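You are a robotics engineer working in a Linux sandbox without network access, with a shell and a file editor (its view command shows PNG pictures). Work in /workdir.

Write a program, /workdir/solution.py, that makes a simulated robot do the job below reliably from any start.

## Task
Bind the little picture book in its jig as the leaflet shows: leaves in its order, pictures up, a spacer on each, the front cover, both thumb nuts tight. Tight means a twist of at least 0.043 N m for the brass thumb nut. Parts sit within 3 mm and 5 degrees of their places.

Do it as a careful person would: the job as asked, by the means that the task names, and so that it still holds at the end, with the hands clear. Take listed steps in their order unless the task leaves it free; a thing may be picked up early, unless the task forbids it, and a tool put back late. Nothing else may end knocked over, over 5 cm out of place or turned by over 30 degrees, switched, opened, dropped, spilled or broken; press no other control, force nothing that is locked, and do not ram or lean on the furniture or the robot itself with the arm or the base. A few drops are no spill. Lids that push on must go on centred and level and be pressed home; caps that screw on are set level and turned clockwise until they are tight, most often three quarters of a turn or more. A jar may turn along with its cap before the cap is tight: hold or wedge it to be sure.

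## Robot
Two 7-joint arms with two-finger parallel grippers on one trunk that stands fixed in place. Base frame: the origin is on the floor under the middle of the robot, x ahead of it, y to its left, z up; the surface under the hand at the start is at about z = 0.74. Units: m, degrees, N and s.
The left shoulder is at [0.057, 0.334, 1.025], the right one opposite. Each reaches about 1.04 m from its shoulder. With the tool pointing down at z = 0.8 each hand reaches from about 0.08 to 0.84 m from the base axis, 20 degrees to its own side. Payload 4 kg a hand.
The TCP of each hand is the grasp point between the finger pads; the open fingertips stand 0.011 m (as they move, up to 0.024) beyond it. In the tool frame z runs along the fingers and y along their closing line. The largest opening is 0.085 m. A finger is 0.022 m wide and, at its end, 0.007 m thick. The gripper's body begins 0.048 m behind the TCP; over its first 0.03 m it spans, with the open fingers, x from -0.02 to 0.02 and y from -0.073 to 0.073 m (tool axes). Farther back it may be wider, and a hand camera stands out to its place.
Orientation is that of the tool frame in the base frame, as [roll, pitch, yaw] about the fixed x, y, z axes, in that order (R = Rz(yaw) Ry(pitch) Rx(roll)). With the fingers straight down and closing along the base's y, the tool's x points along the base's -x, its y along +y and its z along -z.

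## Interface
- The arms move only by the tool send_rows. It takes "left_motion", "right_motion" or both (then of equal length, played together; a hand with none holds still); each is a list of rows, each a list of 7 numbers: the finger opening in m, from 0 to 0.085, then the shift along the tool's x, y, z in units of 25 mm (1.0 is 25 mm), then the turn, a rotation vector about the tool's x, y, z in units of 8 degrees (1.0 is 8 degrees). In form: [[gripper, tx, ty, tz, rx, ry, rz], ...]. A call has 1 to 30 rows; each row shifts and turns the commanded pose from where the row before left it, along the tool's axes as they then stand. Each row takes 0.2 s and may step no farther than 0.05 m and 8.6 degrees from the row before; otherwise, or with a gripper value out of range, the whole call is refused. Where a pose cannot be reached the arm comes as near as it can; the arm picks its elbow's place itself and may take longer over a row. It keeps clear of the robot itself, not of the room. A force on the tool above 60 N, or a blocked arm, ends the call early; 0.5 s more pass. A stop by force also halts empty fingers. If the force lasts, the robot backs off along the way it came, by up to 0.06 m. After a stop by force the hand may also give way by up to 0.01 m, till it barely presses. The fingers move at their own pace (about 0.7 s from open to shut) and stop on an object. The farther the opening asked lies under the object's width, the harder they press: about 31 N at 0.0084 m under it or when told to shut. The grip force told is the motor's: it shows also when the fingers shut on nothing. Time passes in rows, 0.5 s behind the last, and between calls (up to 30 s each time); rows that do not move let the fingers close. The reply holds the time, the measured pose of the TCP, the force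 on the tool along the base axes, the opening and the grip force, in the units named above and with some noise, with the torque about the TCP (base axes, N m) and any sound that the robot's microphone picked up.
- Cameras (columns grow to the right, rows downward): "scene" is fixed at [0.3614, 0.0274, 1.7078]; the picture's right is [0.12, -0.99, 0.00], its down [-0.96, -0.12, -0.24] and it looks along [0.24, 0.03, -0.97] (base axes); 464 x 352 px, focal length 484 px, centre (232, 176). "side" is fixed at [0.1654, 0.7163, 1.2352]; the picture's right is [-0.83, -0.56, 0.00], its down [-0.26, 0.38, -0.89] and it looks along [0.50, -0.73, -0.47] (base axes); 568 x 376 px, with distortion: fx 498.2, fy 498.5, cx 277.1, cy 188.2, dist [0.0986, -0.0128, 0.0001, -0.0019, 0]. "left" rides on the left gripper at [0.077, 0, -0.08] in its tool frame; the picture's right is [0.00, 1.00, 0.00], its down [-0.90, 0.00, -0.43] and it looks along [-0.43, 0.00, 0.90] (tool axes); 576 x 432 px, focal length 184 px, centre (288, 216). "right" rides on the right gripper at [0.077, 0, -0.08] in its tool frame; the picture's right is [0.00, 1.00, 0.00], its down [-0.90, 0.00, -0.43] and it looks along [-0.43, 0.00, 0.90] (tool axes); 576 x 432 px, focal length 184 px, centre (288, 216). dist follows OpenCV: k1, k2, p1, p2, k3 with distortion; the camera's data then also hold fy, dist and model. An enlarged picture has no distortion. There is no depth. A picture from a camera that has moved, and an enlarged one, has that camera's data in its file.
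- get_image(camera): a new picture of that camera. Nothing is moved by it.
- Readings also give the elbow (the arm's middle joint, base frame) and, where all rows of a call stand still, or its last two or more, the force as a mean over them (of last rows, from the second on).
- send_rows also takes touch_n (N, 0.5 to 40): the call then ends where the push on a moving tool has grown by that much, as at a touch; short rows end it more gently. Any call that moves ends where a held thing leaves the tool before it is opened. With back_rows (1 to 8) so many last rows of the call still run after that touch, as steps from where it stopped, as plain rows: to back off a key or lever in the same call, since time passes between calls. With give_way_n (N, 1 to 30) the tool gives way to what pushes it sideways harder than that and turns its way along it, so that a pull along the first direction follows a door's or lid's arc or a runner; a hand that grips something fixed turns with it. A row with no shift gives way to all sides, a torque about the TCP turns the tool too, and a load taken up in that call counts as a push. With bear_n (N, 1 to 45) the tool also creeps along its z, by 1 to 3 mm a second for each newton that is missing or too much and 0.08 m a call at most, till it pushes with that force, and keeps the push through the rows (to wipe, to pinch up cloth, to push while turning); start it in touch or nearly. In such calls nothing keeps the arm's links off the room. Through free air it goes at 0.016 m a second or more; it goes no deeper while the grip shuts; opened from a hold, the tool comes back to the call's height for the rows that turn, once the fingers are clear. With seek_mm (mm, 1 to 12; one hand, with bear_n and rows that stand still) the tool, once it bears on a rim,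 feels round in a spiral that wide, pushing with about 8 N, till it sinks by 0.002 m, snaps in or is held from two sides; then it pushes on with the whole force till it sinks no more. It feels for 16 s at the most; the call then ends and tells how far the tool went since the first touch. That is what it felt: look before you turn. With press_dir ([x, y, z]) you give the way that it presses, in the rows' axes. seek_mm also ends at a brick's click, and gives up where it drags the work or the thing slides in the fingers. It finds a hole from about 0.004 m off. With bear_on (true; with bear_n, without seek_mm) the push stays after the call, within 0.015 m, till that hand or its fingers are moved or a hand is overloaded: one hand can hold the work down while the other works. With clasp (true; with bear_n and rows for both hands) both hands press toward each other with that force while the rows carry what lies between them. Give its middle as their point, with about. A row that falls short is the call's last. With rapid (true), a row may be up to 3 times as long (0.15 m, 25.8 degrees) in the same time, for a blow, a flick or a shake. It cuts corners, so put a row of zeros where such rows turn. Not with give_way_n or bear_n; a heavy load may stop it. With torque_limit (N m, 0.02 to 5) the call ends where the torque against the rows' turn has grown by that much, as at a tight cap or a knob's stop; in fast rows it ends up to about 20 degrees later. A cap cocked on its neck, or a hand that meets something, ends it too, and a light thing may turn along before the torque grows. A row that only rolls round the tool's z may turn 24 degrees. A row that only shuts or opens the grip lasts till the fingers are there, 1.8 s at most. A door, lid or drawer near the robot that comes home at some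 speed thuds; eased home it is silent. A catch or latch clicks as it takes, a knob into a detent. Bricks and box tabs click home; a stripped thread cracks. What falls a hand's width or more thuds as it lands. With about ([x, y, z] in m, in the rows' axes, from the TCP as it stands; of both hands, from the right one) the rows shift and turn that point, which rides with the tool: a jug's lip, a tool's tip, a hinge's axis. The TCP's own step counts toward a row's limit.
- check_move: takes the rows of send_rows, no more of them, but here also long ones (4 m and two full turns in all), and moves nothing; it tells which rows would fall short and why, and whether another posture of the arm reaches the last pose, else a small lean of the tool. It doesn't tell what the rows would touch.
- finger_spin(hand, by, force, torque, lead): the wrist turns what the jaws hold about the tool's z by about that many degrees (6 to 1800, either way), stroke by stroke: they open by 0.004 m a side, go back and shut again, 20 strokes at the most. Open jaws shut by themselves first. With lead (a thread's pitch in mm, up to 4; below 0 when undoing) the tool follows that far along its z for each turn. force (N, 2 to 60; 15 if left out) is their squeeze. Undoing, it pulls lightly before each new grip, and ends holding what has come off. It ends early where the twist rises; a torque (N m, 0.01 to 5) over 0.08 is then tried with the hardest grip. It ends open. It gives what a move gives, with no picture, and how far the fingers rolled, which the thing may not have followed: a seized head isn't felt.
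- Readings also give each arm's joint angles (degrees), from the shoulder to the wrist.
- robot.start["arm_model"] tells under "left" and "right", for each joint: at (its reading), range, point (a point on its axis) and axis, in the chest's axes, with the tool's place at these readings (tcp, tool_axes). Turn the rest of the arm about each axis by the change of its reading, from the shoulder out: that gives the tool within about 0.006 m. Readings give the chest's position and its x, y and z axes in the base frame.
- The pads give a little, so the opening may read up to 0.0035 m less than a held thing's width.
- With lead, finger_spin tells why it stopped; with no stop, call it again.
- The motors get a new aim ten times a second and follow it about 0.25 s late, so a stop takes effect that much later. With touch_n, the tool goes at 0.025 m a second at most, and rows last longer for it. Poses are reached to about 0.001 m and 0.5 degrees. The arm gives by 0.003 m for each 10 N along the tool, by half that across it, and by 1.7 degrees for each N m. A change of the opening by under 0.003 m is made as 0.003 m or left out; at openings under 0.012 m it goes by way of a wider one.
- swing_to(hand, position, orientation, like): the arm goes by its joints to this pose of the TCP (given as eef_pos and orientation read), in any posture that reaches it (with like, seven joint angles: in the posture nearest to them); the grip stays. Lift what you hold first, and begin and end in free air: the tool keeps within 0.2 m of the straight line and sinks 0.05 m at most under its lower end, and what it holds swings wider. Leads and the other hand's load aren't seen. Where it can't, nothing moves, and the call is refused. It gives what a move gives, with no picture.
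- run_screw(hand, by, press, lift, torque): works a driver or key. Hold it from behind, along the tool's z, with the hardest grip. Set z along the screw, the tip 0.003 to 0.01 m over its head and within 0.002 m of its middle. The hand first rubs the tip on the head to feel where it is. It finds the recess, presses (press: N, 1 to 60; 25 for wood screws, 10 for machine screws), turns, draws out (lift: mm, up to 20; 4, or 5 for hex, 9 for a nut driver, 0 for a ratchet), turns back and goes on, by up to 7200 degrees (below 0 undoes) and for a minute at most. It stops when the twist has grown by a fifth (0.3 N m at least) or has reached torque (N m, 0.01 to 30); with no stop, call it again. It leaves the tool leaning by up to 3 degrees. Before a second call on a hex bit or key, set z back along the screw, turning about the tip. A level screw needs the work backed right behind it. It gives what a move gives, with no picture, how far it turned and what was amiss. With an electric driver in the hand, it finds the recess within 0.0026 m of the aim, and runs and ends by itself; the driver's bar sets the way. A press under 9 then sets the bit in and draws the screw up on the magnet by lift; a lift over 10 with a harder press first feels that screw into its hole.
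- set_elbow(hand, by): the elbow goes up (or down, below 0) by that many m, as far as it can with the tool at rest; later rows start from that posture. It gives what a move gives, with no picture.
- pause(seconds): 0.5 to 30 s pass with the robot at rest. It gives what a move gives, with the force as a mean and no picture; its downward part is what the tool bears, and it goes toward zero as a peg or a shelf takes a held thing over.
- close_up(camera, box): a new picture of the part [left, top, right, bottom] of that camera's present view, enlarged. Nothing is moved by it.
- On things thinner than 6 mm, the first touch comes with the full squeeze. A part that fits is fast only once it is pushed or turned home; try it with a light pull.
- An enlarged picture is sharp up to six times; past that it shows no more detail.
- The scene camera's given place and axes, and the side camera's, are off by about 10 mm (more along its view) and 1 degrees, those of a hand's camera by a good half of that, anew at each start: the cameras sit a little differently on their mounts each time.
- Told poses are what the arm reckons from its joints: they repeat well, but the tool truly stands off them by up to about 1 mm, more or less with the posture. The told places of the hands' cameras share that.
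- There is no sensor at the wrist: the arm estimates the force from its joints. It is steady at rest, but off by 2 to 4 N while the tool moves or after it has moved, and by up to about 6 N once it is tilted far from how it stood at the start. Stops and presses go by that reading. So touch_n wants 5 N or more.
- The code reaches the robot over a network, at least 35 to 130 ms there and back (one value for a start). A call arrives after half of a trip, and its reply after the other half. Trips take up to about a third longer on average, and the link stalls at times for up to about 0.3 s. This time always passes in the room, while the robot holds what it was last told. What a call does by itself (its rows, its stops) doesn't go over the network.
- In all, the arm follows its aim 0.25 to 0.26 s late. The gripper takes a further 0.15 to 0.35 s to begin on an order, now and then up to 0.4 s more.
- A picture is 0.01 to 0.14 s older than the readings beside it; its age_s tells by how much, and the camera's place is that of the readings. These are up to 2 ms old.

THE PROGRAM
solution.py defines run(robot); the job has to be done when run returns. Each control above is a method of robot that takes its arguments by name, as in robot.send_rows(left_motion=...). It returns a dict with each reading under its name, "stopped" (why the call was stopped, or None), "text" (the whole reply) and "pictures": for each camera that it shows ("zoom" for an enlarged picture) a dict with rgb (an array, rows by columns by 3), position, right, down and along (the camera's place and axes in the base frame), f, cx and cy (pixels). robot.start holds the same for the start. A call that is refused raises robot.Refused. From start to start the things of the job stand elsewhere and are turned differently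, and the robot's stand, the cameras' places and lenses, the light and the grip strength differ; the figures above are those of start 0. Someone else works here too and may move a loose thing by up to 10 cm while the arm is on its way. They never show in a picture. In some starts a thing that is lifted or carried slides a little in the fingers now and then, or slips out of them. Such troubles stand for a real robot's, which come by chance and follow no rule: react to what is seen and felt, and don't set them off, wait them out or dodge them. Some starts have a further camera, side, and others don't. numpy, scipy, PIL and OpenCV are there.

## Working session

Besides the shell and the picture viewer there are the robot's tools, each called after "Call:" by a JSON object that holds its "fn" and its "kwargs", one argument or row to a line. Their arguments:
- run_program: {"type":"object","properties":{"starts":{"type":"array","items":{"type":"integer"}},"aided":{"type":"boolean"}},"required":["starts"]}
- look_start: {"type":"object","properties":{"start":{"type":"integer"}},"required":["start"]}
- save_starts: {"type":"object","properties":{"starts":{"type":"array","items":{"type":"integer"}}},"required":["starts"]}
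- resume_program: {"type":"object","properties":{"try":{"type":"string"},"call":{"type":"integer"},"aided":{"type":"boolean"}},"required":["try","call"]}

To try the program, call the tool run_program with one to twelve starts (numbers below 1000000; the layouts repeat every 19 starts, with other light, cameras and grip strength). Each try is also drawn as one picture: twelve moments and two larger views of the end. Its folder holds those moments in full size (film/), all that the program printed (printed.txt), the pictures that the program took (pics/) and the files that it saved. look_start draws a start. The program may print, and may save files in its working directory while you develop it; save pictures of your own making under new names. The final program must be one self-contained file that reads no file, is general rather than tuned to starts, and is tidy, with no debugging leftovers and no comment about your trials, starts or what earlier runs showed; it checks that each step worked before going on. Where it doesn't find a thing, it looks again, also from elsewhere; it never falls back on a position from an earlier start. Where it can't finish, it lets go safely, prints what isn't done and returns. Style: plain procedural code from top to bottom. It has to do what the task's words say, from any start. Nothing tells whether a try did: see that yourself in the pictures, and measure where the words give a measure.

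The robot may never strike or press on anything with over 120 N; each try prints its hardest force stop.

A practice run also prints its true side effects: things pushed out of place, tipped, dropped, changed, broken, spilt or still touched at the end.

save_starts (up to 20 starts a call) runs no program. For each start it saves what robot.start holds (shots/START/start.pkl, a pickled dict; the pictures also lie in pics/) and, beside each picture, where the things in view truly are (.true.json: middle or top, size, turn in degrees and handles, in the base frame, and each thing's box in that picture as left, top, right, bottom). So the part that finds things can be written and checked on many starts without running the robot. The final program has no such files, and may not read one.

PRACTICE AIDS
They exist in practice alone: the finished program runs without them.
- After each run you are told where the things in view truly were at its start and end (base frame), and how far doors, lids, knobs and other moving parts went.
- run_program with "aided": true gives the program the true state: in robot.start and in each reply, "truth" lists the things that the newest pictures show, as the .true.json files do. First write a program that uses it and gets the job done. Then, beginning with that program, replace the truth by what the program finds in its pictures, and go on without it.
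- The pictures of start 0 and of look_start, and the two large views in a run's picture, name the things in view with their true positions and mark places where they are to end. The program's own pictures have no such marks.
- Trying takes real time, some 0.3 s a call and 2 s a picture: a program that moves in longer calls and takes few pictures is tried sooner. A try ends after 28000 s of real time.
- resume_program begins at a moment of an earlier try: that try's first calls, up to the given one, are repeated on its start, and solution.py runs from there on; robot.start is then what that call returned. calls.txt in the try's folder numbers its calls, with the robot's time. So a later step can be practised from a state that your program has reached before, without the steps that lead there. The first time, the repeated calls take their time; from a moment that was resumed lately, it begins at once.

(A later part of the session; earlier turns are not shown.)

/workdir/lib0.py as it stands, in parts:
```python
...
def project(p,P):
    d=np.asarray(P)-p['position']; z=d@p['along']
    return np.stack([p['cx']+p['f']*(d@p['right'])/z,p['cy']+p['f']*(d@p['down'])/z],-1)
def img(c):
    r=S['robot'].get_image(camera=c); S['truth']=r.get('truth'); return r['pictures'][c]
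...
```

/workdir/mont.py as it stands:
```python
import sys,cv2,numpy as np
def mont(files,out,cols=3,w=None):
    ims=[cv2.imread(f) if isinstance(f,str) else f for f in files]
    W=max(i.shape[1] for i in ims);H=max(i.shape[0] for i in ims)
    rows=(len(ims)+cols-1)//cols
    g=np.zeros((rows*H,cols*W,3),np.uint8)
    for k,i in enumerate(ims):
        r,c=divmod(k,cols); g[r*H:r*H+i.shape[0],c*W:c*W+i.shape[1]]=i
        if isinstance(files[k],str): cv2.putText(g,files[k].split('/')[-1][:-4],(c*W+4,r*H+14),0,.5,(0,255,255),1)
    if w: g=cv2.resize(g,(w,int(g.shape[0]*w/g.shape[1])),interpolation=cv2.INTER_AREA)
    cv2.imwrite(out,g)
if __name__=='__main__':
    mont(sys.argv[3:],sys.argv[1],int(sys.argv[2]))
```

View /workdir/v/a.png

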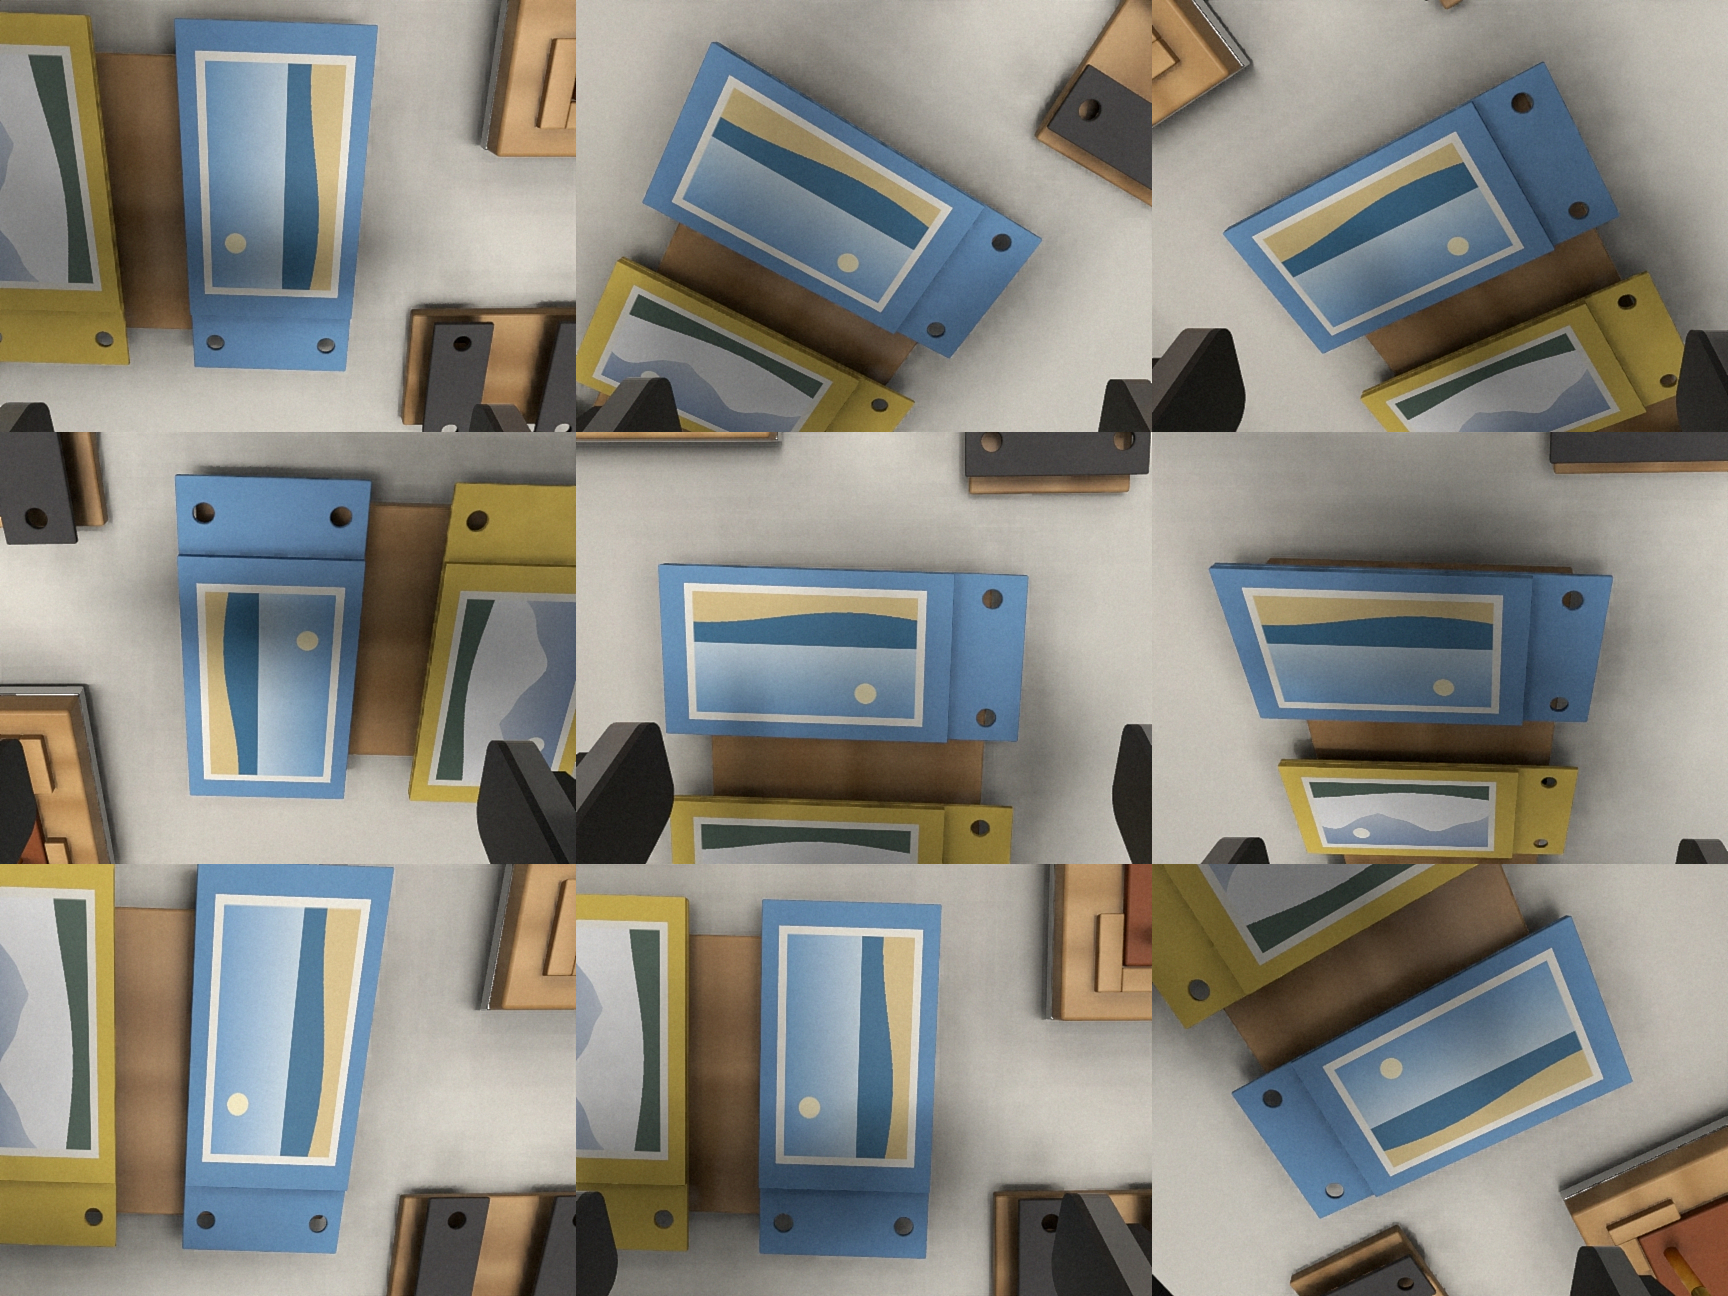

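```bash
cd /workdir; mkdir -p src; cat > src/vis.py <<'EOF'
import numpy as np, cv2
from scipy.spatial.transform import Rotation
from scipy.optimize import least_squares
MM=1e-3
def frame(R=np.eye(3),p=(0,0,0)):
    T=np.eye(4); T[:3,:3]=R; T[:3,3]=p; return T
def rot(axis,deg): return Rotation.from_euler(axis,deg,degrees=True).as_matrix()
def nudge(v): return frame(Rotation.from_rotvec(v[3:]).as_matrix(),v[:3])
inv=np.linalg.inv
def apply(T,P): return np.asarray(P)@T[:3,:3].T+T[:3,3]
def pixels(pic,P):
    z=np.maximum(P[...,2],1e-3)
    return np.stack([pic['cx']-.5+pic['f']*P[...,0]/z,pic['cy']-.5+pic['f']*P[...,1]/z],-1)
def told(p):
    u,_,v=np.linalg.svd(np.stack([p['right'],p['down'],p['along']],1))
    return frame(u@v,p['position'])
def sample(img,uv):
    uv=np.asarray(uv,np.float32); sh=uv.shape[:-1]
    m=uv.reshape(-1,uv.shape[-2],2)
    return cv2.remap(img,m[...,0],m[...,1],cv2.INTER_LINEAR,borderMode=cv2.BORDER_REPLICATE).reshape(sh+img.shape[2:])
def chroma(c):
    l=np.log(c+6.); return l-l.mean(-1,keepdims=True)
def unlike(c,ref,dark):
    d=np.linalg.norm(chroma(c)-chroma(ref),axis=-1)
    if dark: d=d+.6*np.maximum(0,np.log((c.mean(-1)+6)/(ref.mean()+6))-.2)
    return d
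def line(a,b,out,step=2.):
    a,b=np.array(a,float),np.array(b,float); n=max(2,int(np.linalg.norm(b-a)/step))
    L=np.linalg.norm(b-a); s=np.linspace(1/L,1-1/L,n)[:,None]
    return np.hstack([a+s*(b-a),np.tile((b-a)/L,(n,1)),np.tile(out,(n,1))])
def wall(a,b,out,z0,z1,eye):
    z=z0 if np.dot(eye[:2]-a,out)>0 else z1
    return line([*a,z],[*b,z],[*out,0])
def rect(x0,x1,y,z):
    return [line([x0,-y,z],[x0,y,z],[1,0,0]),line([x1,-y,z],[x1,y,z],[-1,0,0]),line([x0,y,z],[x1,y,z],[0,-1,0]),line([x0,-y,z],[x1,-y,z],[0,1,0])]
def hole(c,r,h,eye,n=28):
    a=(np.arange(n)+.5)*2*np.pi/n; u=np.stack([np.cos(a),np.sin(a),0*a],1)
    P=[*c,0]+r*u; low=((eye-P)*u).sum(1)<0
    P[:,2]=np.where(low,0,h); ray=eye-P
    Q=P+ray*((h-2*P[:,2])/ray[:,2])[:,None]
    ok=np.linalg.norm(Q[:,:2]-c,axis=1)<r
    return np.hstack([P,np.cross([0,0,1],u),-u])[ok]
def turned(c,rings,eye,zmin=-99,step=.8):
    a=np.arange(36)*np.pi/18
    V=np.array([[c[0]+r*np.cos(t),c[1]+r*np.sin(t),z] for r,z in rings for t in a])
    mid=V.mean(0); w=(mid-eye)/np.linalg.norm(mid-eye); B=np.linalg.svd(w[None])[2][1:]
    q=((V-eye)@B.T)/((V-eye)@w)[:,None]
    H=V[cv2.convexHull(q.astype(np.float32)*1e3,returnPoints=False).ravel()]
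    rows=[]
    for p0,p1 in zip(H,np.roll(H,-1,0)):
        L=np.linalg.norm(p1-p0); n=max(1,int(L/step)); t=(p1-p0)/L
        o=np.cross(t,p0-eye); o*=np.sign(o@(p0-mid))/np.linalg.norm(o)
        rows+=[[*(p0+(k+.5)/n*(p1-p0)),*t,*o] for k in range(n)]
    rows=np.array(rows); return rows[rows[:,2]>zmin]
DIM=dict(end=10.5,len=116,w=28,hy=20,hr=3.2,stub=2.3,body=4.6,step=-13.,f0=-98.5,f1=-20.,fy=22.,sw=10.5,sh=2.3,
  jx=76,jy=45,jz=-4,jc=-47.5,pr=2.5,ptop=29,pch=1.5,pr2=1.5,nr=6.7,nh=12,nc=.8)
def grid(x,y,z): return np.array([[a,b,z] for a in x for b in y],float)
def outline(kind,eye,D=DIM):
    e,w=D['end'],D['w']; far=e-D['len']
    if kind=='leaf':
        E=[wall([e,-w],[e,w],[1,0],0,D['stub'],eye),wall([far,-w],[far,w],[-1,0],0,D['body'],eye)]
        for s in(-1,1):
            E+=[wall([far,s*w],[D['step'],s*w],[0,s],0,D['body'],eye),wall([D['step']+3,s*w],[e,s*w],[0,s],0,D['stub'],eye),hole([0,s*D['hy']],D['hr'],D['stub'],eye)]
        E+=rect(D['f0'],D['f1'],D['fy'],D['body'])
        return [(np.vstack(E),grid([-8,-4,0,4],range(-12,13,4),D['stub']))]
    if kind=='spacer':
        e=D['sw'];h=D['sh'];E=[]
        for s in(-1,1): E+=[wall([s*e,-w],[s*e,w],[s,0],0,h,eye),wall([-e,s*w],[e,s*w],[0,s],0,h,eye),hole([0,s*D['hy']],D['hr'],h,eye)]
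        return [(np.vstack(E),grid([-4,0,4],range(-12,13,4),h))]
    if kind=='jig':
        x0,x1,y,z=D['jc']-D['jx'],D['jc']+D['jx'],D['jy'],D['jz'];E=[]
        for a,b,o in(([x0,-y],[x0,y],[-1,0]),([x1,-y],[x1,y],[1,0]),([x0,y],[x1,y],[0,1]),([x0,-y],[x1,-y],[0,-1])):
            E.append(wall(a,b,o,z-D.get('jh',13),z,eye))
        return [(np.vstack(E),np.vstack([grid(range(-100,20,10),[-39,39],z),grid([23],range(-30,31,10),z)]))]
    if kind=='back':
        E=[r*[1,1,1,1,1,1,-1,-1,1] for r in rect(far,e,w,0)]
        return [(np.vstack(E),grid(range(-90,0,10),[-10,0,10],0))]
    if kind=='posts':
        t=D['ptop']
        return [(turned([0,s*D['hy']],[(D['pr'],t-6.5),(D['pr'],t-D['pch']),(D['pr2'],t)],eye,t-6,.4),np.array([[0,s*D['hy'],t-k] for k in np.arange(1.5,5,.3)])) for s in(-1,1)]
    if kind=='nut':
        return [(turned([0,0],[(D['nr'],0),(D['nr'],D['nh']-D['nc']),(D['nr']-D['nc'],D['nh'])],eye),grid([-3,0,3],[-3,0,3],6))]
def find_edges(pic,T,kind,reach,D=DIM):
    eye=inv(T)[:3,3]/MM; img=pic['img']; H,W=img.shape[:2]; out=[]
    for E,inside in outline(kind,eye,D):
        P=apply(T,E[:,:3]*MM); uv=pixels(pic,P)
        t=pixels(pic,apply(T,(E[:,:3]+.2*E[:,3:6])*MM))-uv; t/=np.linalg.norm(t,axis=1,keepdims=True)
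        n=t[:,::-1]*[1,-1]; n*=np.sign((n*(pixels(pic,apply(T,(E[:,:3]+.2*E[:,6:])*MM))-uv)).sum(1))[:,None]
        ok=(P[:,2]>.02)&(uv>3).all(1)&(uv<[W-4,H-4]).all(1)
        if ok.sum()<3: continue
        E,uv,t,n,P=E[ok],uv[ok],t[ok],n[ok],P[ok]
        ref=np.median(sample(img,pixels(pic,apply(T,inside*MM))),0)
        scale=pic['f']/np.median(P[:,2]); r=max(2.5,reach*scale); k=int(r)+4
        s=np.arange(-k,k+1.)
        prof=np.mean([sample(img,(uv+a*t)[:,None]+s[:,None]*n[:,None]) for a in(-1,0,1)],0)
        d=np.minimum(unlike(prof,ref,kind=='spacer'),.45)
        gain=(d[:,4:]+d[:,3:-1]-d[:,1:-3]-d[:,:-4])/2
        score=gain*np.exp(-.5*(s[2:-2]/r)**2); score[:,[0,-1]]=0
        j=score.argmax(1); i=np.arange(len(j)); good=gain[i,j]>.07
        win=prof[i[:,None],np.clip(j[:,None]+2+np.arange(-3,4),0,len(s)-1)]
        dc=win[:,-1]-win[:,0]; g=np.maximum(0,(np.diff(win,axis=1)*dc[:,None]).sum(2))**2+1e-9
        off=s[j+2]+g@np.arange(-2.5,3)/g.sum(1)
        out.append(np.column_stack([E[:,:3]*MM,n,(n*uv).sum(1)+off,good,np.full(len(j),scale)]))
    return np.vstack(out) if out else np.zeros((0,8))
def misfit(pic,T,m):
    return ((pixels(pic,apply(T,m[:,:3]))*m[:,3:5]).sum(1)-m[:,5])/m[:,7]
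def fit(pic,T,kinds,reaches=(6,4,2.5,1.5,.8,.6),prior=(50,50,10,3,3,30),D=DIM):
    sig=np.array(prior)*([MM]*3+[np.pi/180]*3); v=np.zeros(6)
    for reach in reaches:
        m=np.vstack([find_edges(pic,T@nudge(v),k,reach*MM,D) for k in kinds]); g=m[m[:,6]>0]
        for _ in range(5):
            r=misfit(pic,T@nudge(v),g); J=np.stack([(misfit(pic,T@nudge(v+1e-5*e),g)-r)/1e-5 for e in np.eye(6)],1)
            c=reach*MM*.35; w=1/(1+(r/c)**2)**2/(4*c)**2
            v=v-np.linalg.solve(J.T@(J*w[:,None])+np.diag(sig**-2.),J.T@(w*r)+v/sig**2)
    T=T@nudge(v); r=misfit(pic,T,m); good=(m[:,6]>0)&(abs(r)<.35*MM)
    return T,good.mean(),m[good],m
def mkpic(p):
    return dict(f=p['f'],cx=p['cx'],cy=p['cy'],told=told(p),img=cv2.GaussianBlur(p['rgb'].astype(np.float32),(0,0),.7),rgb=p['rgb'])
def draw(pic,T,m,txt=''):
    im=pic['rgb'][:,:,::-1].copy(); r=misfit(pic,T,m); uv=pixels(pic,apply(T,m[:,:3]))
    for (u,v),e,g in zip(uv,r,m[:,6]): cv2.circle(im,(int(u*16),int(v*16)),16,(0,255,0) if g and abs(e)<.35*MM else (0,0,255),-1,cv2.LINE_AA,4)
    cv2.putText(im,txt,(4,14),0,.45,(0,255,255),1); return im
EOF
cat > t1.py <<'EOF'
import sys; sys.path.insert(0,'src')
from vis import *; import pickle; from mont import mont
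np.set_printoptions(precision=3,suppress=True,linewidth=200)
D=pickle.load(open('D13.pkl','rb'))
def at(x,y,z,yaw,off=0): return frame(rot('z',yaw),[x,y,z])@frame(p=[off,0,0])
leaf=at(.544,.184,.754,178,.0475)
X=frame(p=[.006,0,0]); ims=[]; obs=[]
for d in D:
    if d[0]!='blue': continue
    pic=mkpic(d[4]); T,q,g,m=fit(pic,inv(pic['told']@X)@leaf,['leaf'])
    W=pic['told']@X@T; print(round(q,2),W[:3,3]*1e3,Rotation.from_matrix(W[:3,:3]).as_euler('xyz',degrees=True),np.std(misfit(pic,T,g))*1e3); ims.append(draw(pic,T,m)); obs.append((pic,g))
def res(v): return np.concatenate([misfit(p,inv(p['told']@X@nudge(v[:6]))@leaf@nudge(v[6:]),g) for p,g in obs])*1e3
s=least_squares(res,np.zeros(12),x_scale=1e-3); X=X@nudge(s.x[:6]); L=leaf@nudge(s.x[6:])
print(X[:3,3]*1e3,np.degrees(s.x[3:6]),L[:3,3]*1e3,np.degrees(s.x[9:]),np.std(s.fun))
pickle.dump(X,open('X13.pkl','wb'))
mont(ims[:6],'v/a.png',3)
EOF
python3 t1.py
```

```text
0.57 [496.409 184.26  757.568] [  0.315  -0.125 178.276] 0.10986985374744511
0.46 [495.978 185.957 757.443] [  0.69   -0.203 178.149] 0.12312349708526531
0.46 [496.854 186.573 756.909] [ -0.014   0.19  178.094] 0.11030286913459415
0.59 [497.984 185.611 757.383] [ -0.185   0.04  178.242] 0.08223488415319785
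0.5 [496.28  187.298 756.798] [  0.515   0.227 178.   ] 0.12314182427517395
0.54 [496.229 185.121 757.294] [  0.089  -0.24  178.337] 0.10614671825249994
0.57 [495.642 183.593 755.877] [  0.808   0.548 178.436] 0.10095674506418523
0.56 [495.395 184.887 757.613] [  0.398  -0.242 178.178] 0.08370796408449634
0.57 [497.824 183.556 757.803] [ -0.749  -0.548 177.879] 0.14008860453307145
0.59 [496.095 185.002 756.368] [  0.268   0.501 178.326] 0.1261159611570996
[ 6.896 -1.956  2.755] [ 0.173 -0.472 -0.38 ] [497.174 184.99  753.576] [-0.063  0.21   0.45 ] 0.29931232573733857
```

View /workdir/v/a.png

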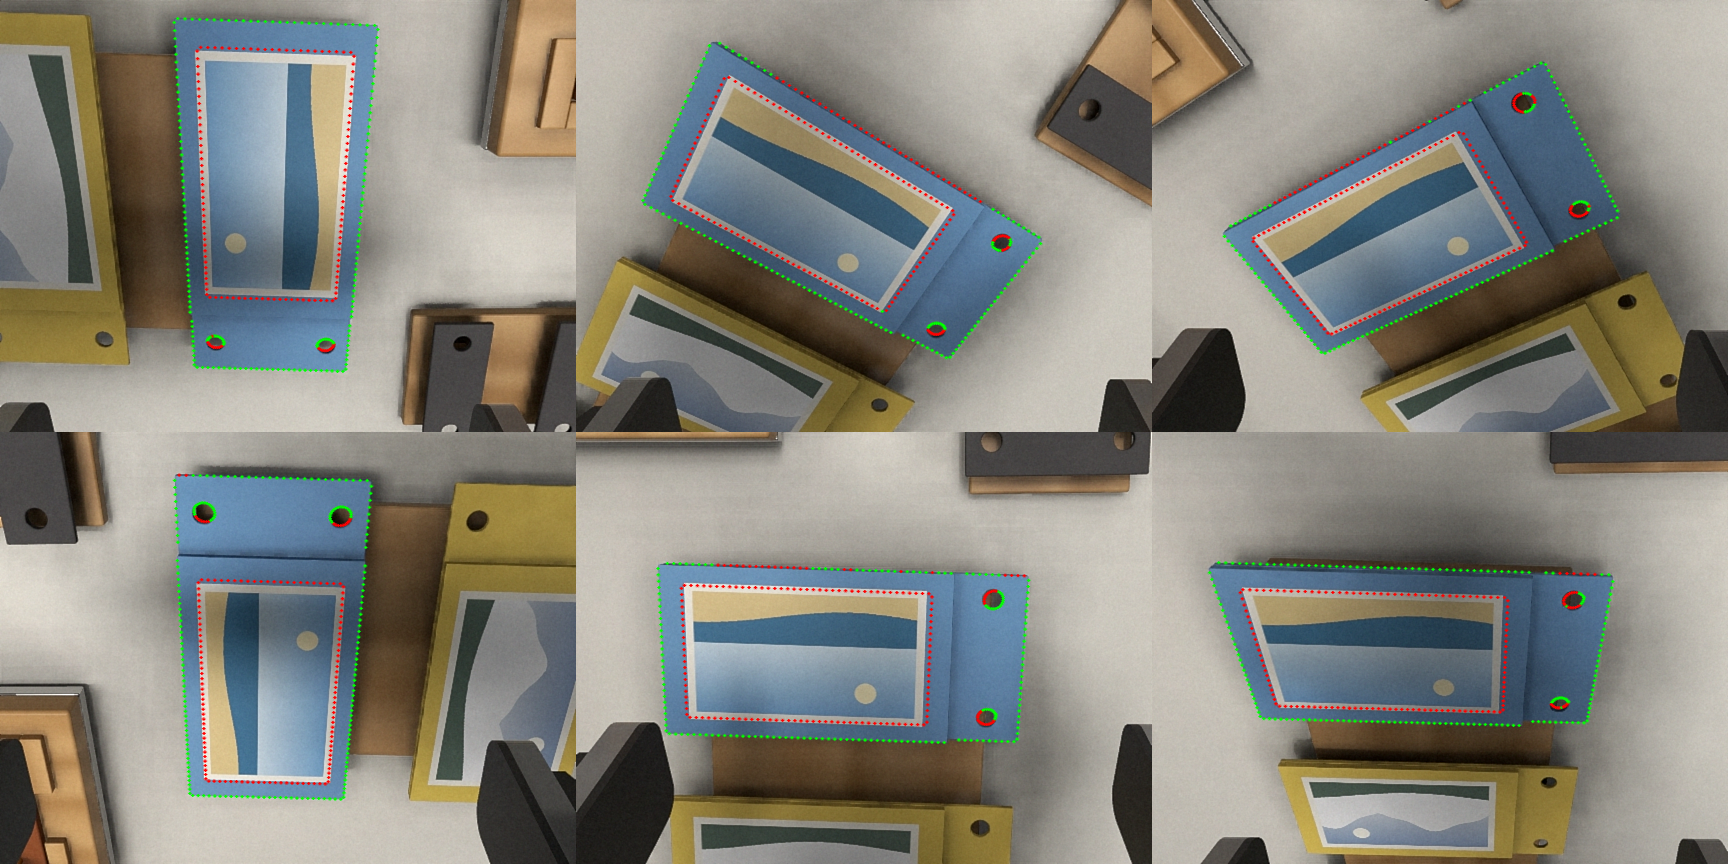

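```bash
cd /workdir; cat > dims.py <<'EOF'
import sys; sys.path.insert(0,'src')
from vis import *; import pickle; from mont import mont
from scipy.spatial import cKDTree
np.set_printoptions(precision=3,suppress=True,linewidth=200)
def at(x,y,z,yaw,off=0): return frame(rot('z',yaw),[x,y,z])@frame(p=[off,0,0])
def refine(views,kinds,names,rounds=(1.5,.8,.5),prior=(50,50,10,3,3,30)):
    # views: list of [pic,T]
    sig=np.array(prior)*([MM]*3+[np.pi/180]*3)
    for reach in rounds:
        Q=[]
        for pic,T in views:
            m=np.vstack([find_edges(pic,T,k,reach*MM) for k in kinds]); m=m[m[:,6]>0]
            uv=pixels(pic,apply(T,m[:,:3])); Q.append((uv+m[:,3:5]*(m[:,5]-(uv*m[:,3:5]).sum(1))[:,None],m[:,7],uv))
        def one(pic,T,q,D):
            E=np.vstack([e for k in kinds for e,_ in outline(k,inv(T)[:3,3]/MM,D)])
            uv=pixels(pic,apply(T,E[:,:3]*MM)); t=pixels(pic,apply(T,(E[:,:3]+.2*E[:,3:6])*MM))-uv; t/=np.linalg.norm(t,axis=1,keepdims=True)
            n=t[:,::-1]*[1,-1]; n*=np.sign((n*(pixels(pic,apply(T,(E[:,:3]+.2*E[:,6:])*MM))-uv)).sum(1))[:,None]
            j=cKDTree(uv).query(q[2])[1]
            return (n[j]*(uv[j]-q[0])).sum(1)/q[1]*1e3
        for it in range(3):
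            rows=[];rs=[];N=len(names)+6*len(views)
            for i,((pic,T),q) in enumerate(zip(views,Q)):
                r=one(pic,T,q,DIM); J=np.zeros((len(r),N))
                for a,nm in enumerate(names): J[:,a]=(one(pic,T,q,{**DIM,nm:DIM[nm]+.01})-r)/.01
                for a in range(6): J[:,len(names)+6*i+a]=(one(pic,T@nudge(np.eye(6)[a]*1e-5),q,DIM)-r)/1e-5
                bad=(abs(J[:,:len(names)])>5).any(1)|(abs(J[:,len(names):])>5000).any(1)
                rows.append(J[~bad]); rs.append(r[~bad])
            J=np.vstack(rows); r=np.concatenate(rs); w=1/(1+(r/(reach*.5))**2)**2/.25
            P=np.r_[np.ones(len(names))*.2,np.tile(sig**-2.,len(views))]
            d=-np.linalg.solve(J.T@(J*w[:,None])+np.diag(P),J.T@(w*r))
            for a,nm in enumerate(names): DIM[nm]+=d[a]
            for i,v in enumerate(views): v[1]=v[1]@nudge(d[len(names)+6*i:][:6])
        print({n:round(float(DIM[n]),2) for n in names},'mad',np.median(abs(r)))
def show(W): return (W[:3,3]*1e3).round(2),Rotation.from_matrix(W[:3,:3]).as_euler('xyz',degrees=True).round(2)
if __name__=='__main__':
    D=pickle.load(open('D13.pkl','rb')); X=pickle.load(open('X13.pkl','rb'))
    leaf=at(.544,.1845,.754,178,.0475); DIM.update(f0=-97.7,f1=-20.8,fy=21.3)
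    V=[]
    for d in D:
        if d[0]=='blue':
            pic=mkpic(d[4]); V.append([pic,fit(pic,inv(pic['told']@X)@leaf,['leaf'])[0]])
    refine(V,['leaf'],['end','hy','hr','stub','body','f0','f1','fy','len'])
    obs=[]
    for pic,T in V:
        T,q,g,m=fit(pic,T,['leaf'],(1,.6,.6)); obs.append((pic,g)); print(round(q,2),*show(pic['told']@X@T),np.std(misfit(pic,T,g))*1e3)
    def res(v): return np.concatenate([misfit(p,inv(p['told']@X@nudge(v[:6]))@leaf@nudge(v[6:]),g) for p,g in obs])*1e3
    s=least_squares(res,np.zeros(12),x_scale=1e-3); X=X@nudge(s.x[:6]); L=leaf@nudge(s.x[6:])
    print(*show(X),*show(L),np.std(s.fun)); pickle.dump(X,open('X13.pkl','wb'))
    ims=[]
    for tag,kinds,W,names,pr in(('spacer',['spacer'],at(.479,.0735,.754,91),['hy','hr','sw','sh'],(50,50,10,1,1,30)),('jig',['jig','back'],at(.61,.0875,.762,90),['jx','jy','jz','jc'],(50,50,10,1,1,30)),('post',['posts','back'],at(.61,.0875,.762,90),['ptop','pr','pch','pr2','hy'],(50,50,10,.3,.3,30)),('nut',['nut'],at(.471,-.085,.74,0),['nr','nc'],(50,50,.1,.1,.1,1))):
        V=[]
        for d in D:
            if d[0]==tag:
                pic=mkpic(d[4]); V.append([pic,fit(pic,inv(pic['told']@X)@W,kinds,(3,2,1,.6),pr)[0]])
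        refine(V,kinds,names,prior=pr)
        for pic,T in V:
            T,q,g,m=fit(pic,T,kinds,(1,.6,.6),pr); print(tag,round(q,2),*show(pic['told']@X@T),np.std(misfit(pic,T,g))*1e3); ims.append(draw(pic,T,m,tag))
    mont(ims[:1]+ims[4:7]+ims[9:10]+ims[12:15]+ims[-2:-1],'v/a.png',3)
EOF
python3 dims.py
```

```text
{'end': 10.87, 'hy': 20.11, 'hr': 3.3, 'stub': 0.68, 'body': 3.54, 'f0': -97.58, 'f1': -21.14, 'fy': 22.66, 'len': 116.31} mad 0.04384182583101783
{'end': 10.87, 'hy': 20.1, 'hr': 3.28, 'stub': 0.35, 'body': 3.26, 'f0': -97.54, 'f1': -21.11, 'fy': 22.65, 'len': 116.26} mad 0.04281726507876825
{'end': 10.89, 'hy': 20.1, 'hr': 3.26, 'stub': 0.12, 'body': 3.02, 'f0': -97.52, 'f1': -21.1, 'fy': 22.64, 'len': 116.26} mad 0.03973893454424561
1.0 [497.58 184.8  755.8 ] [ -0.09  -0.19 178.45] 0.06026847005995243
0.97 [497.28 185.1  755.5 ] [ -0.13   0.01 178.44] 0.0773235278929558
0.98 [497.2  184.82 755.64] [  0.15   0.03 178.5 ] 0.09443074943492571
0.98 [496.95 184.88 755.61] [  0.35  -0.06 178.41] 0.06579580455758251
0.98 [497.19 184.88 755.68] [  0.03   0.03 178.53] 0.08955324978803371
0.85 [497.19 184.88 755.28] [ -0.     0.09 178.41] 0.05611576144777648
1.0 [497.88 185.09 755.31] [ -0.05  -0.32 178.45] 0.04866204565783322
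1.0 [497.72 185.22 756.18] [ -0.09  -0.22 178.53] 0.05799216943537249
0.93 [497.83 184.82 756.02] [ -0.02  -0.31 178.46] 0.08508914560586114
0.96 [497.98 185.22 755.55] [ -0.27  -0.2  178.45] 0.05396686265185802
[ 7.06 -1.83  3.1 ] [ 0.18 -0.53 -0.31] [497.38 185.04 755.43] [  0.01  -0.03 178.41] 0.22977933484592947
{'hy': 20.1, 'hr': 3.27, 'sw': 10.48, 'sh': 2.0} mad 0.02922902312736777
{'hy': 20.11, 'hr': 3.28, 'sw': 10.49, 'sh': 1.96} mad 0.027631837877465114
{'hy': 20.1, 'hr': 3.27, 'sw': 10.49, 'sh': 1.96} mad 0.02605443570612229
spacer 1.0 [478.3   72.23 754.37] [-0.32  0.36 90.87] 0.03819591068555155
spacer 0.98 [478.8   71.91 754.16] [-0.26 -0.   90.93] 0.0570849292986885
spacer 1.0 [478.6   72.43 754.77] [-0.09  0.84 91.06] 0.06555033274048636
spacer 0.86 [479.04  72.   754.69] [-0.66 -0.45 90.98] 0.07732099873305705
{'jx': 75.91, 'jy': 44.9, 'jz': -4.19, 'jc': -47.41} mad 0.05554389211596398
{'jx': 75.79, 'jy': 44.84, 'jz': -4.01, 'jc': -47.4} mad 0.05268956398981165
{'jx': 75.77, 'jy': 44.82, 'jz': -3.94, 'jc': -47.38} mad 0.05024973825780388
jig 0.84 [609.78  86.91 761.74] [-0.18 -0.   90.27] 0.08314777429010191
jig 0.78 [610.06  86.99 761.76] [ 0.2   0.13 90.42] 0.08437245623469974
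jig 0.87 [610.31  86.58 761.56] [-0.2  -0.1  90.26] 0.08233019323835937
jig 0.83 [610.68  86.85 761.28] [ 0.39 -0.08 90.19] 0.10843729080769872
jig 0.9 [610.37  86.8  761.89] [-0.02 -0.34 90.26] 0.08305837681688369
jig 0.85 [610.18  86.76 761.21] [ 0.17  0.52 90.19] 0.09400653169380876
jig 0.78 [610.77  85.93 761.95] [ 0.58 -0.18 89.99] 0.1049878567456558
jig 0.91 [609.92  86.45 761.25] [-0.2  -0.09 90.17] 0.0834345116695453
{'ptop': 29.41, 'pr': 2.54, 'pch': 1.81, 'pr2': 1.47, 'hy': 20.26} mad 0.08629006472440105
{'ptop': 29.81, 'pr': 2.54, 'pch': 2.05, 'pr2': 1.31, 'hy': 20.25} mad 0.08404380264881167
{'ptop': 29.85, 'pr': 2.54, 'pch': 1.92, 'pr2': 1.33, 'hy': 20.21} mad 0.0649334035100532
post 0.81 [609.83  87.13 761.17] [-0.14  0.1  90.21] 0.08987560658782455
post 0.8 [610.19  87.2  758.89] [-0.08 -0.04 90.43] 0.13590162116748872
post 0.87 [610.3   86.4  758.62] [ 0.33  0.04 90.82] 0.12574953096236008
post 0.82 [610.11  86.31 759.4 ] [-0.17  0.51 90.46] 0.07865572684754035
post 0.88 [610.26  86.51 759.71] [ 0.43  0.42 90.8 ] 0.1134337914333233
post 0.89 [610.62  86.64 760.52] [-0.16 -0.2  90.25] 0.08288033924942212
post 0.94 [610.63  85.71 761.96] [-0.04  1.1  90.64] 0.09339787542304684
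post 0.81 [609.98  86.71 760.67] [-0.21  0.14 90.11] 0.09089021491902778
{'nr': 6.83, 'nc': 1.26} mad 0.2287943389817298
{'nr': 6.92, 'nc': 1.35} mad 0.16292428609505671
{'nr': 7.01, 'nc': 1.52} mad 0.11740465866207223
nut 0.61 [470.43 -85.56 739.96] [ 0.01  0.01 -0.05] 0.1208090831376514
nut 0.84 [470.77 -85.46 740.05] [ 0.03 -0.02 -0.6 ] 0.11211218803546642
nut 0.86 [470.49 -85.32 740.  ] [ 0.01  0.01 -0.02] 0.10679461544608437
```

View /workdir/v/a.png

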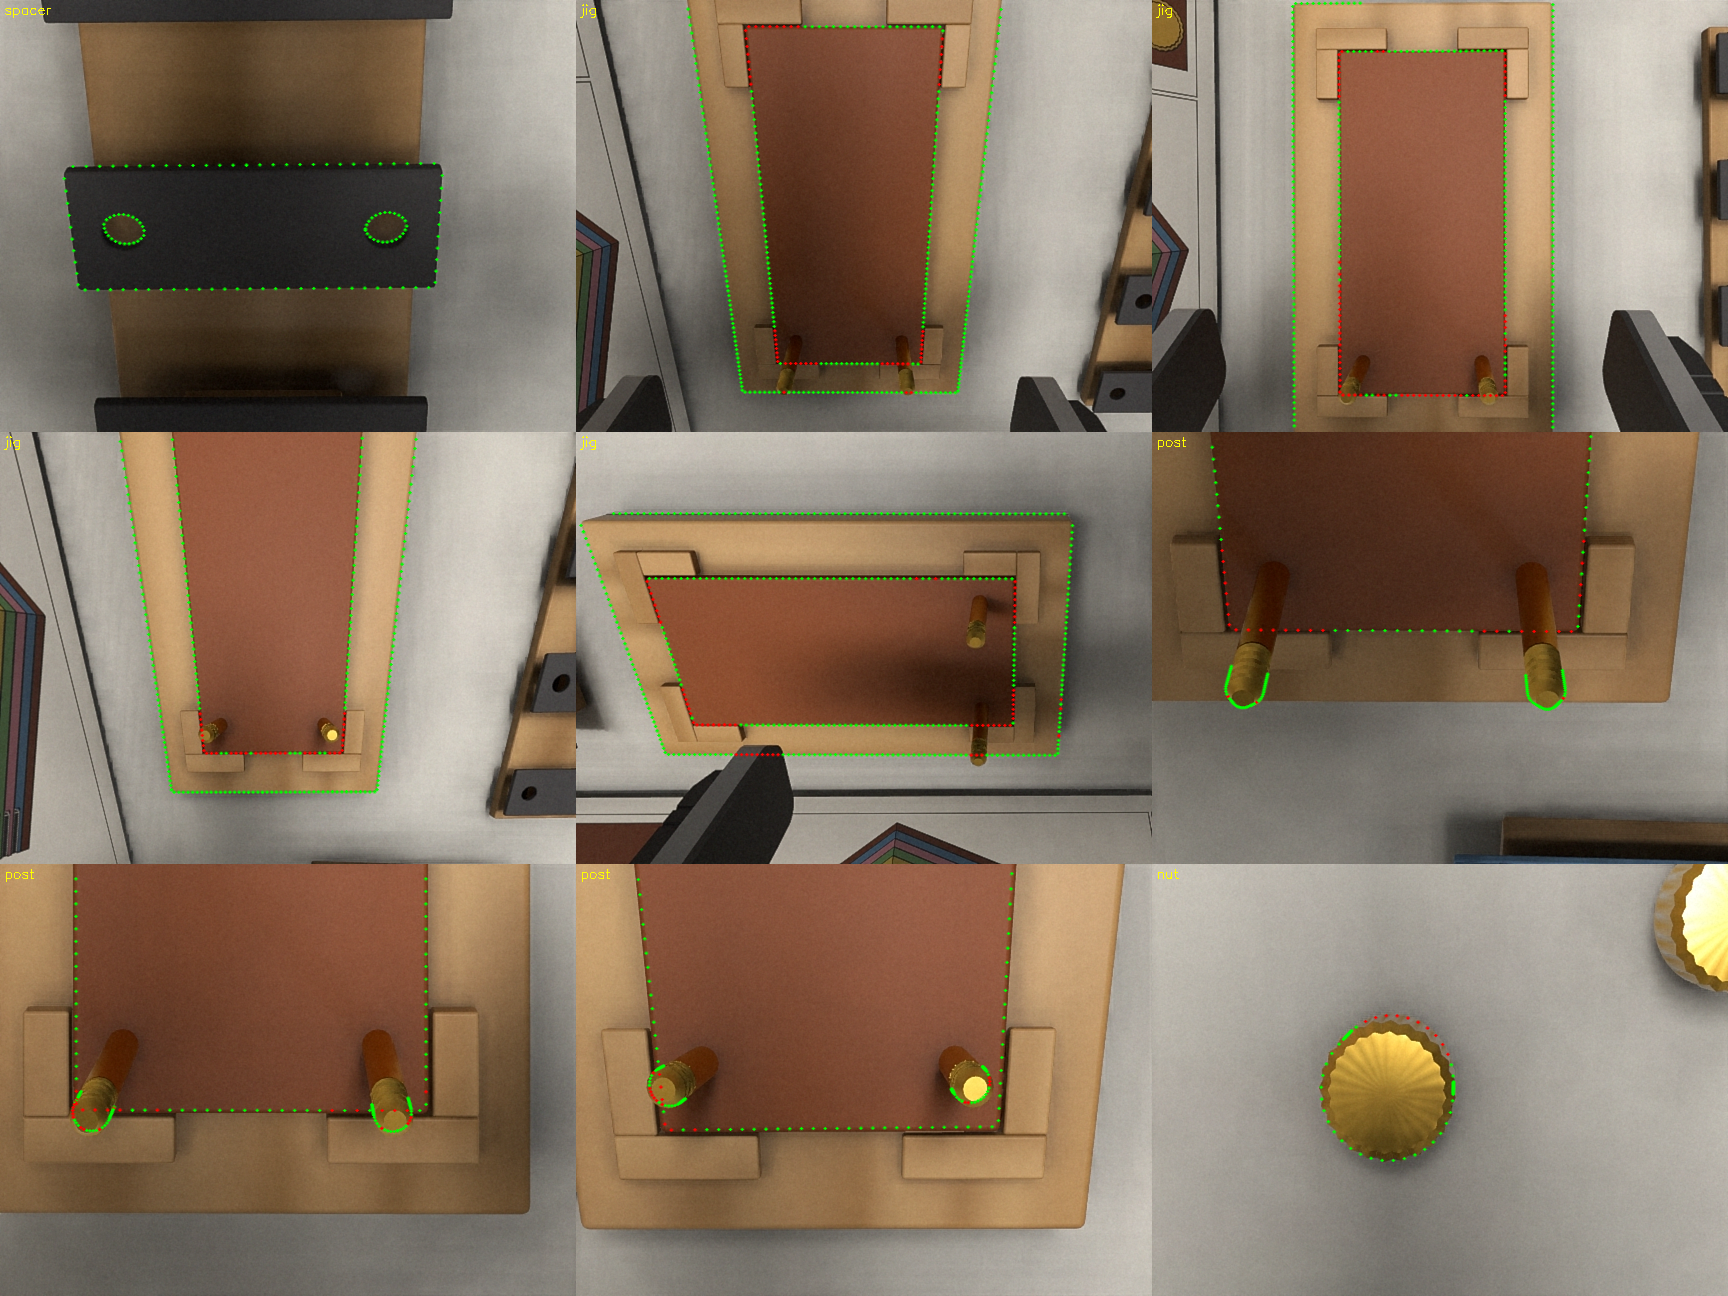

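```bash
cd /workdir; python3 - <<'EOF'
s=open('src/vis.py').read()
s=s.replace("""        dc=win[:,-1]-win[:,0]; g=""","""        dc=win[:,-1]-win[:,0]
        if kind!='spacer': dc=dc-.9*np.outer(dc@ref,ref)/(ref@ref+1e-9)
        g=""")
open('src/vis.py','w').write(s)
EOF
python3 dims.py | grep -E "^\{|^\[|nut|post"; python3 -c "
import cv2
from mont import mont
P='runs/004_start13/pics/'
a=cv2.imread(P+'057_zoom.png')[120:300,330:568]; b=cv2.imread(P+'064_zoom.png')[180:400,330:576]
mont([cv2.resize(a,None,fx=3.5,fy=3.5,interpolation=cv2.INTER_CUBIC),cv2.resize(b,None,fx=3,fy=3,interpolation=cv2.INTER_CUBIC)],'v/b.png',2)"
```

```text
{'end': 10.85, 'hy': 20.04, 'hr': 3.23, 'stub': 1.12, 'body': 4.0, 'f0': -97.36, 'f1': -21.05, 'fy': 22.63, 'len': 116.05} mad 0.03661197844314698
{'end': 10.85, 'hy': 20.04, 'hr': 3.24, 'stub': 1.14, 'body': 4.02, 'f0': -97.38, 'f1': -21.03, 'fy': 22.63, 'len': 116.06} mad 0.037220138699424477
{'end': 10.85, 'hy': 20.05, 'hr': 3.24, 'stub': 1.19, 'body': 4.06, 'f0': -97.38, 'f1': -21.03, 'fy': 22.63, 'len': 116.05} mad 0.03563667295229675
[ 7.04 -1.67  3.25] [ 0.22 -0.52 -0.29] [497.45 185.05 754.51] [ -0.03  -0.09 178.39] 0.22804828612131953
{'hy': 20.1, 'hr': 3.27, 'sw': 10.48, 'sh': 2.0} mad 0.02928024433571228
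{'hy': 20.11, 'hr': 3.28, 'sw': 10.48, 'sh': 1.96} mad 0.02857592090710183
{'hy': 20.1, 'hr': 3.27, 'sw': 10.49, 'sh': 1.96} mad 0.027008148373220985
{'jx': 75.7, 'jy': 44.8, 'jz': -4.11, 'jc': -47.26} mad 0.05160630744068497
{'jx': 75.68, 'jy': 44.8, 'jz': -4.03, 'jc': -47.23} mad 0.04781625444471379
{'jx': 75.71, 'jy': 44.81, 'jz': -3.98, 'jc': -47.21} mad 0.04456943208524326
{'ptop': 29.3, 'pr': 2.56, 'pch': 1.78, 'pr2': 1.54, 'hy': 20.27} mad 0.08544416639122897
{'ptop': 29.73, 'pr': 2.56, 'pch': 2.11, 'pr2': 1.31, 'hy': 20.27} mad 0.08506145274573157
{'ptop': 29.8, 'pr': 2.55, 'pch': 2.03, 'pr2': 1.33, 'hy': 20.2} mad 0.06645945849059684
post 0.82 [609.84  87.26 761.04] [-0.17  0.17 90.16] 0.09010455400454122
post 0.74 [610.44  87.07 759.33] [-0.56 -0.17 90.39] 0.1162305010695887
post 0.83 [610.37  86.59 758.03] [-0.   -0.06 90.5 ] 0.0961224576322834
post 0.81 [610.05  86.26 760.  ] [-0.1   0.61 90.34] 0.093509769430251
post 0.87 [610.1   86.68 759.41] [ 0.61  0.3  90.86] 0.13648723463758056
post 0.89 [610.7   86.64 760.48] [-0.05 -0.23 90.25] 0.08458193157597693
post 0.94 [610.53  85.58 761.81] [-0.12  1.06 90.62] 0.0861701597995886
post 0.84 [609.98  86.85 760.63] [-0.23  0.18 90.03] 0.09455361488197504
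{'nr': 6.84, 'nc': 1.31} mad 0.2130626002926823
{'nr': 6.92, 'nc': 1.38} mad 0.14474535158785856
{'nr': 7.0, 'nc': 1.51} mad 0.09981479787718235
nut 0.69 [470.44 -85.51 739.96] [ 0.01  0.   -0.04] 0.12612125196206464
nut 0.84 [470.76 -85.36 740.05] [ 0.03 -0.02 -0.57] 0.10901209119725869
nut 0.85 [470.51 -85.24 740.  ] [ 0.01  0.01 -0.03] 0.1010462692962738
```

View /workdir/v/b.png

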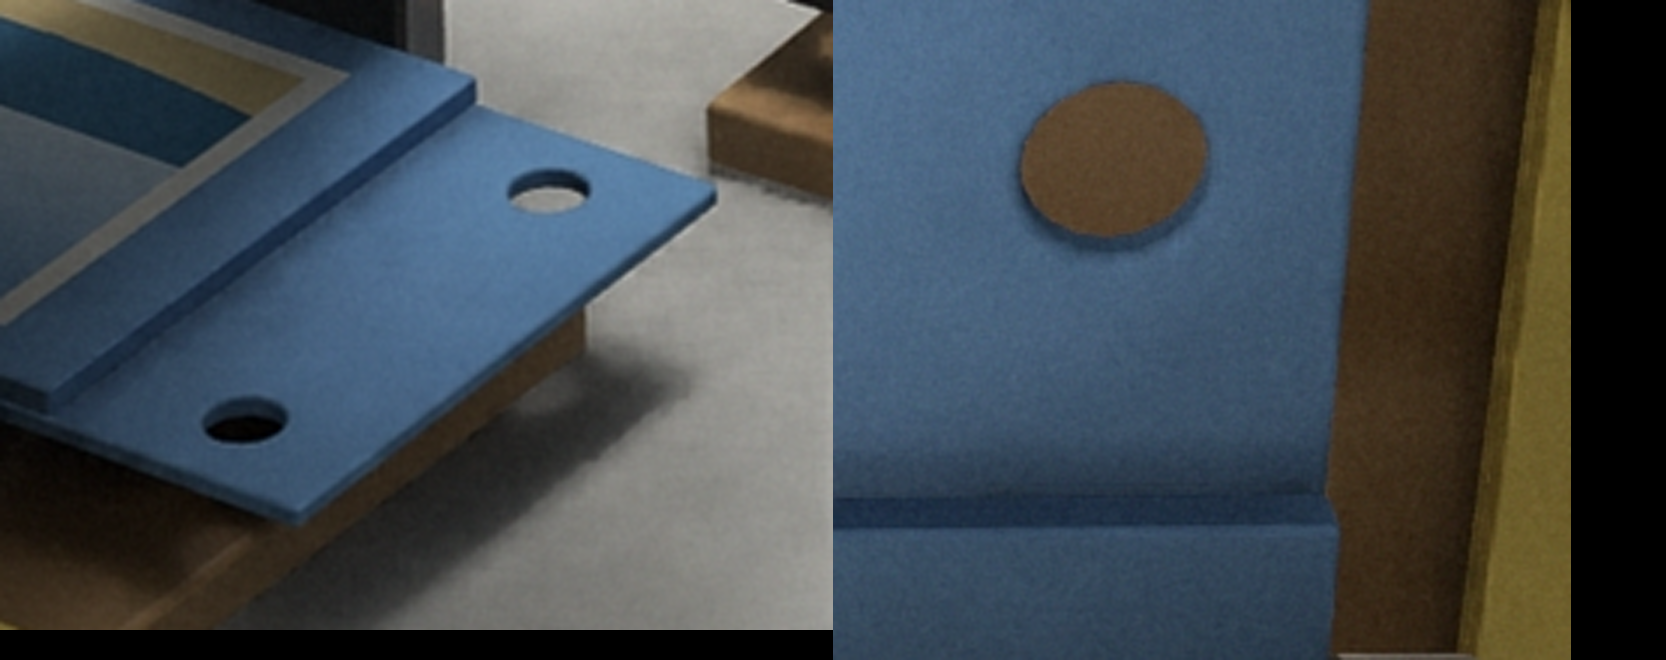

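```bash
cd /workdir; cat > t2.py <<'EOF'
import sys; sys.path.insert(0,'src')
from vis import *; import pickle,json; from mont import mont
np.set_printoptions(precision=2,suppress=True,linewidth=200)
JIG={0:(.66,.04),1:(.61,.09),2:(.66,-.01),3:(.66,-.06),4:(.66,-.11),5:(.61,-.01),6:(.61,.04),7:(.61,-.06),8:(.61,-.01),9:(.61,-.01),10:(.71,-.06),11:(.66,.04),12:(.66,-.11),13:(.61,.04),14:(.61,-.01),15:(.76,-.06),16:(.61,-.01),17:(.61,-.01),18:(.61,.04)}
st={};ims=[]
for i in range(19):
    s=pickle.load(open(f'shots/{i}/start.pkl','rb')); T=json.load(open(f'shots/{i}/pics/000_scene.true.json'))['things']
    for c in('left','right'):
        pic=mkpic(s['pictures'][c]); C=inv(pic['told'])
        def col(P):
            uv=pixels(pic,apply(C,P)); 
            if (uv<0).any() or (uv[:,0]>575).any() or (uv[:,1]>250).any(): return None
            return sample(pic['img'],uv)
        j=JIG[i]; g=np.array([[x,y,.74] for x in np.arange(j[0]-.18,j[0]-.03,.005) for y in np.arange(j[1]-.3,j[1]+.3,.005)])
        a=sample(pic['img'],pixels(pic,apply(C,g))); a=a[a.mean(1)>np.percentile(a.mean(1),60)]; white=np.median(a,0)
        st.setdefault('white',[]).append([*chroma(white),white.mean()])
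        def add(n,P,pick=None):
            a=col(P)
            if a is None: return
            if pick: a=a[np.argsort(pick(a))[:max(3,len(a)//pick.k)]]
            m=np.median(a,0); st.setdefault(n,[]).append([*(chroma(m)-chroma(white)),m.mean()/white.mean()])
        for x in T:
            F=frame(rot('z',x['yaw']),x['centre']); n=x['name']
            if 'picture' in n or 'front' in n: add(n,apply(F,grid([-48,-44,-40],range(-12,13,4),0)*MM))
            if n=='card spacer':
                f=lambda a:a.mean(1); f.k=5; add(n,apply(F,grid(range(-12,13,2),range(-12,13,4),0)*MM),f)
            if 'nut' in n:
                f=lambda a:chroma(a)[:,2]; f.k=14; add(n,apply(F,grid(range(-18,19,2),range(-18,19,2),0)*MM),f)
        add('wood',np.array([j[0],j[1],.758])+grid([-36],range(-40,41,10),0)*MM)
for n,v in st.items():
    v=np.array(v); print(n,len(v),np.median(v,0),np.percentile(v,5,0),np.percentile(v,95,0))
ims=[pickle.load(open(f'shots/{i}/start.pkl','rb'))['pictures']['right']['rgb'][:,:,::-1] for i in (1,3,7,10,15,18)]
mont(ims,'v/a.png',3)
EOF
python3 t2.py
```

```text
white 38 [  0.03   0.01  -0.03 199.03] [ -0.    -0.01  -0.06 163.22] [  0.07   0.02  -0.   227.98]
blue picture leaf 36 [-0.3   0.02  0.28  0.74] [-0.3   0.01  0.25  0.69] [-0.25  0.03  0.28  0.79]
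card spacer 146 [ 0.02 -0.01 -0.    0.32] [-0.01 -0.02 -0.15  0.25] [0.14 0.01 0.02 0.34]
pink picture leaf 33 [ 0.16 -0.15 -0.01  0.91] [ 0.13 -0.15 -0.02  0.85] [ 0.17 -0.13 -0.    0.95]
green picture leaf 35 [-0.09  0.2  -0.11  0.62] [-0.1   0.18 -0.12  0.5 ] [-0.08  0.21 -0.1   0.68]
yellow picture leaf 37 [ 0.29  0.18 -0.47  0.79] [ 0.26  0.17 -0.48  0.71] [ 0.3   0.18 -0.44  0.85]
front cover 33 [ 0.45 -0.05 -0.4   0.47] [ 0.41 -0.06 -0.44  0.38] [ 0.48 -0.04 -0.35  0.51]
brass thumb nut 73 [ 0.29  0.12 -0.41  0.62] [ 0.1   0.07 -0.57  0.46] [ 0.4   0.18 -0.18  1.  ]
wood 35 [ 0.24  0.04 -0.28  0.71] [ 0.23  0.02 -0.33  0.55] [ 0.31  0.05 -0.26  0.79]
```

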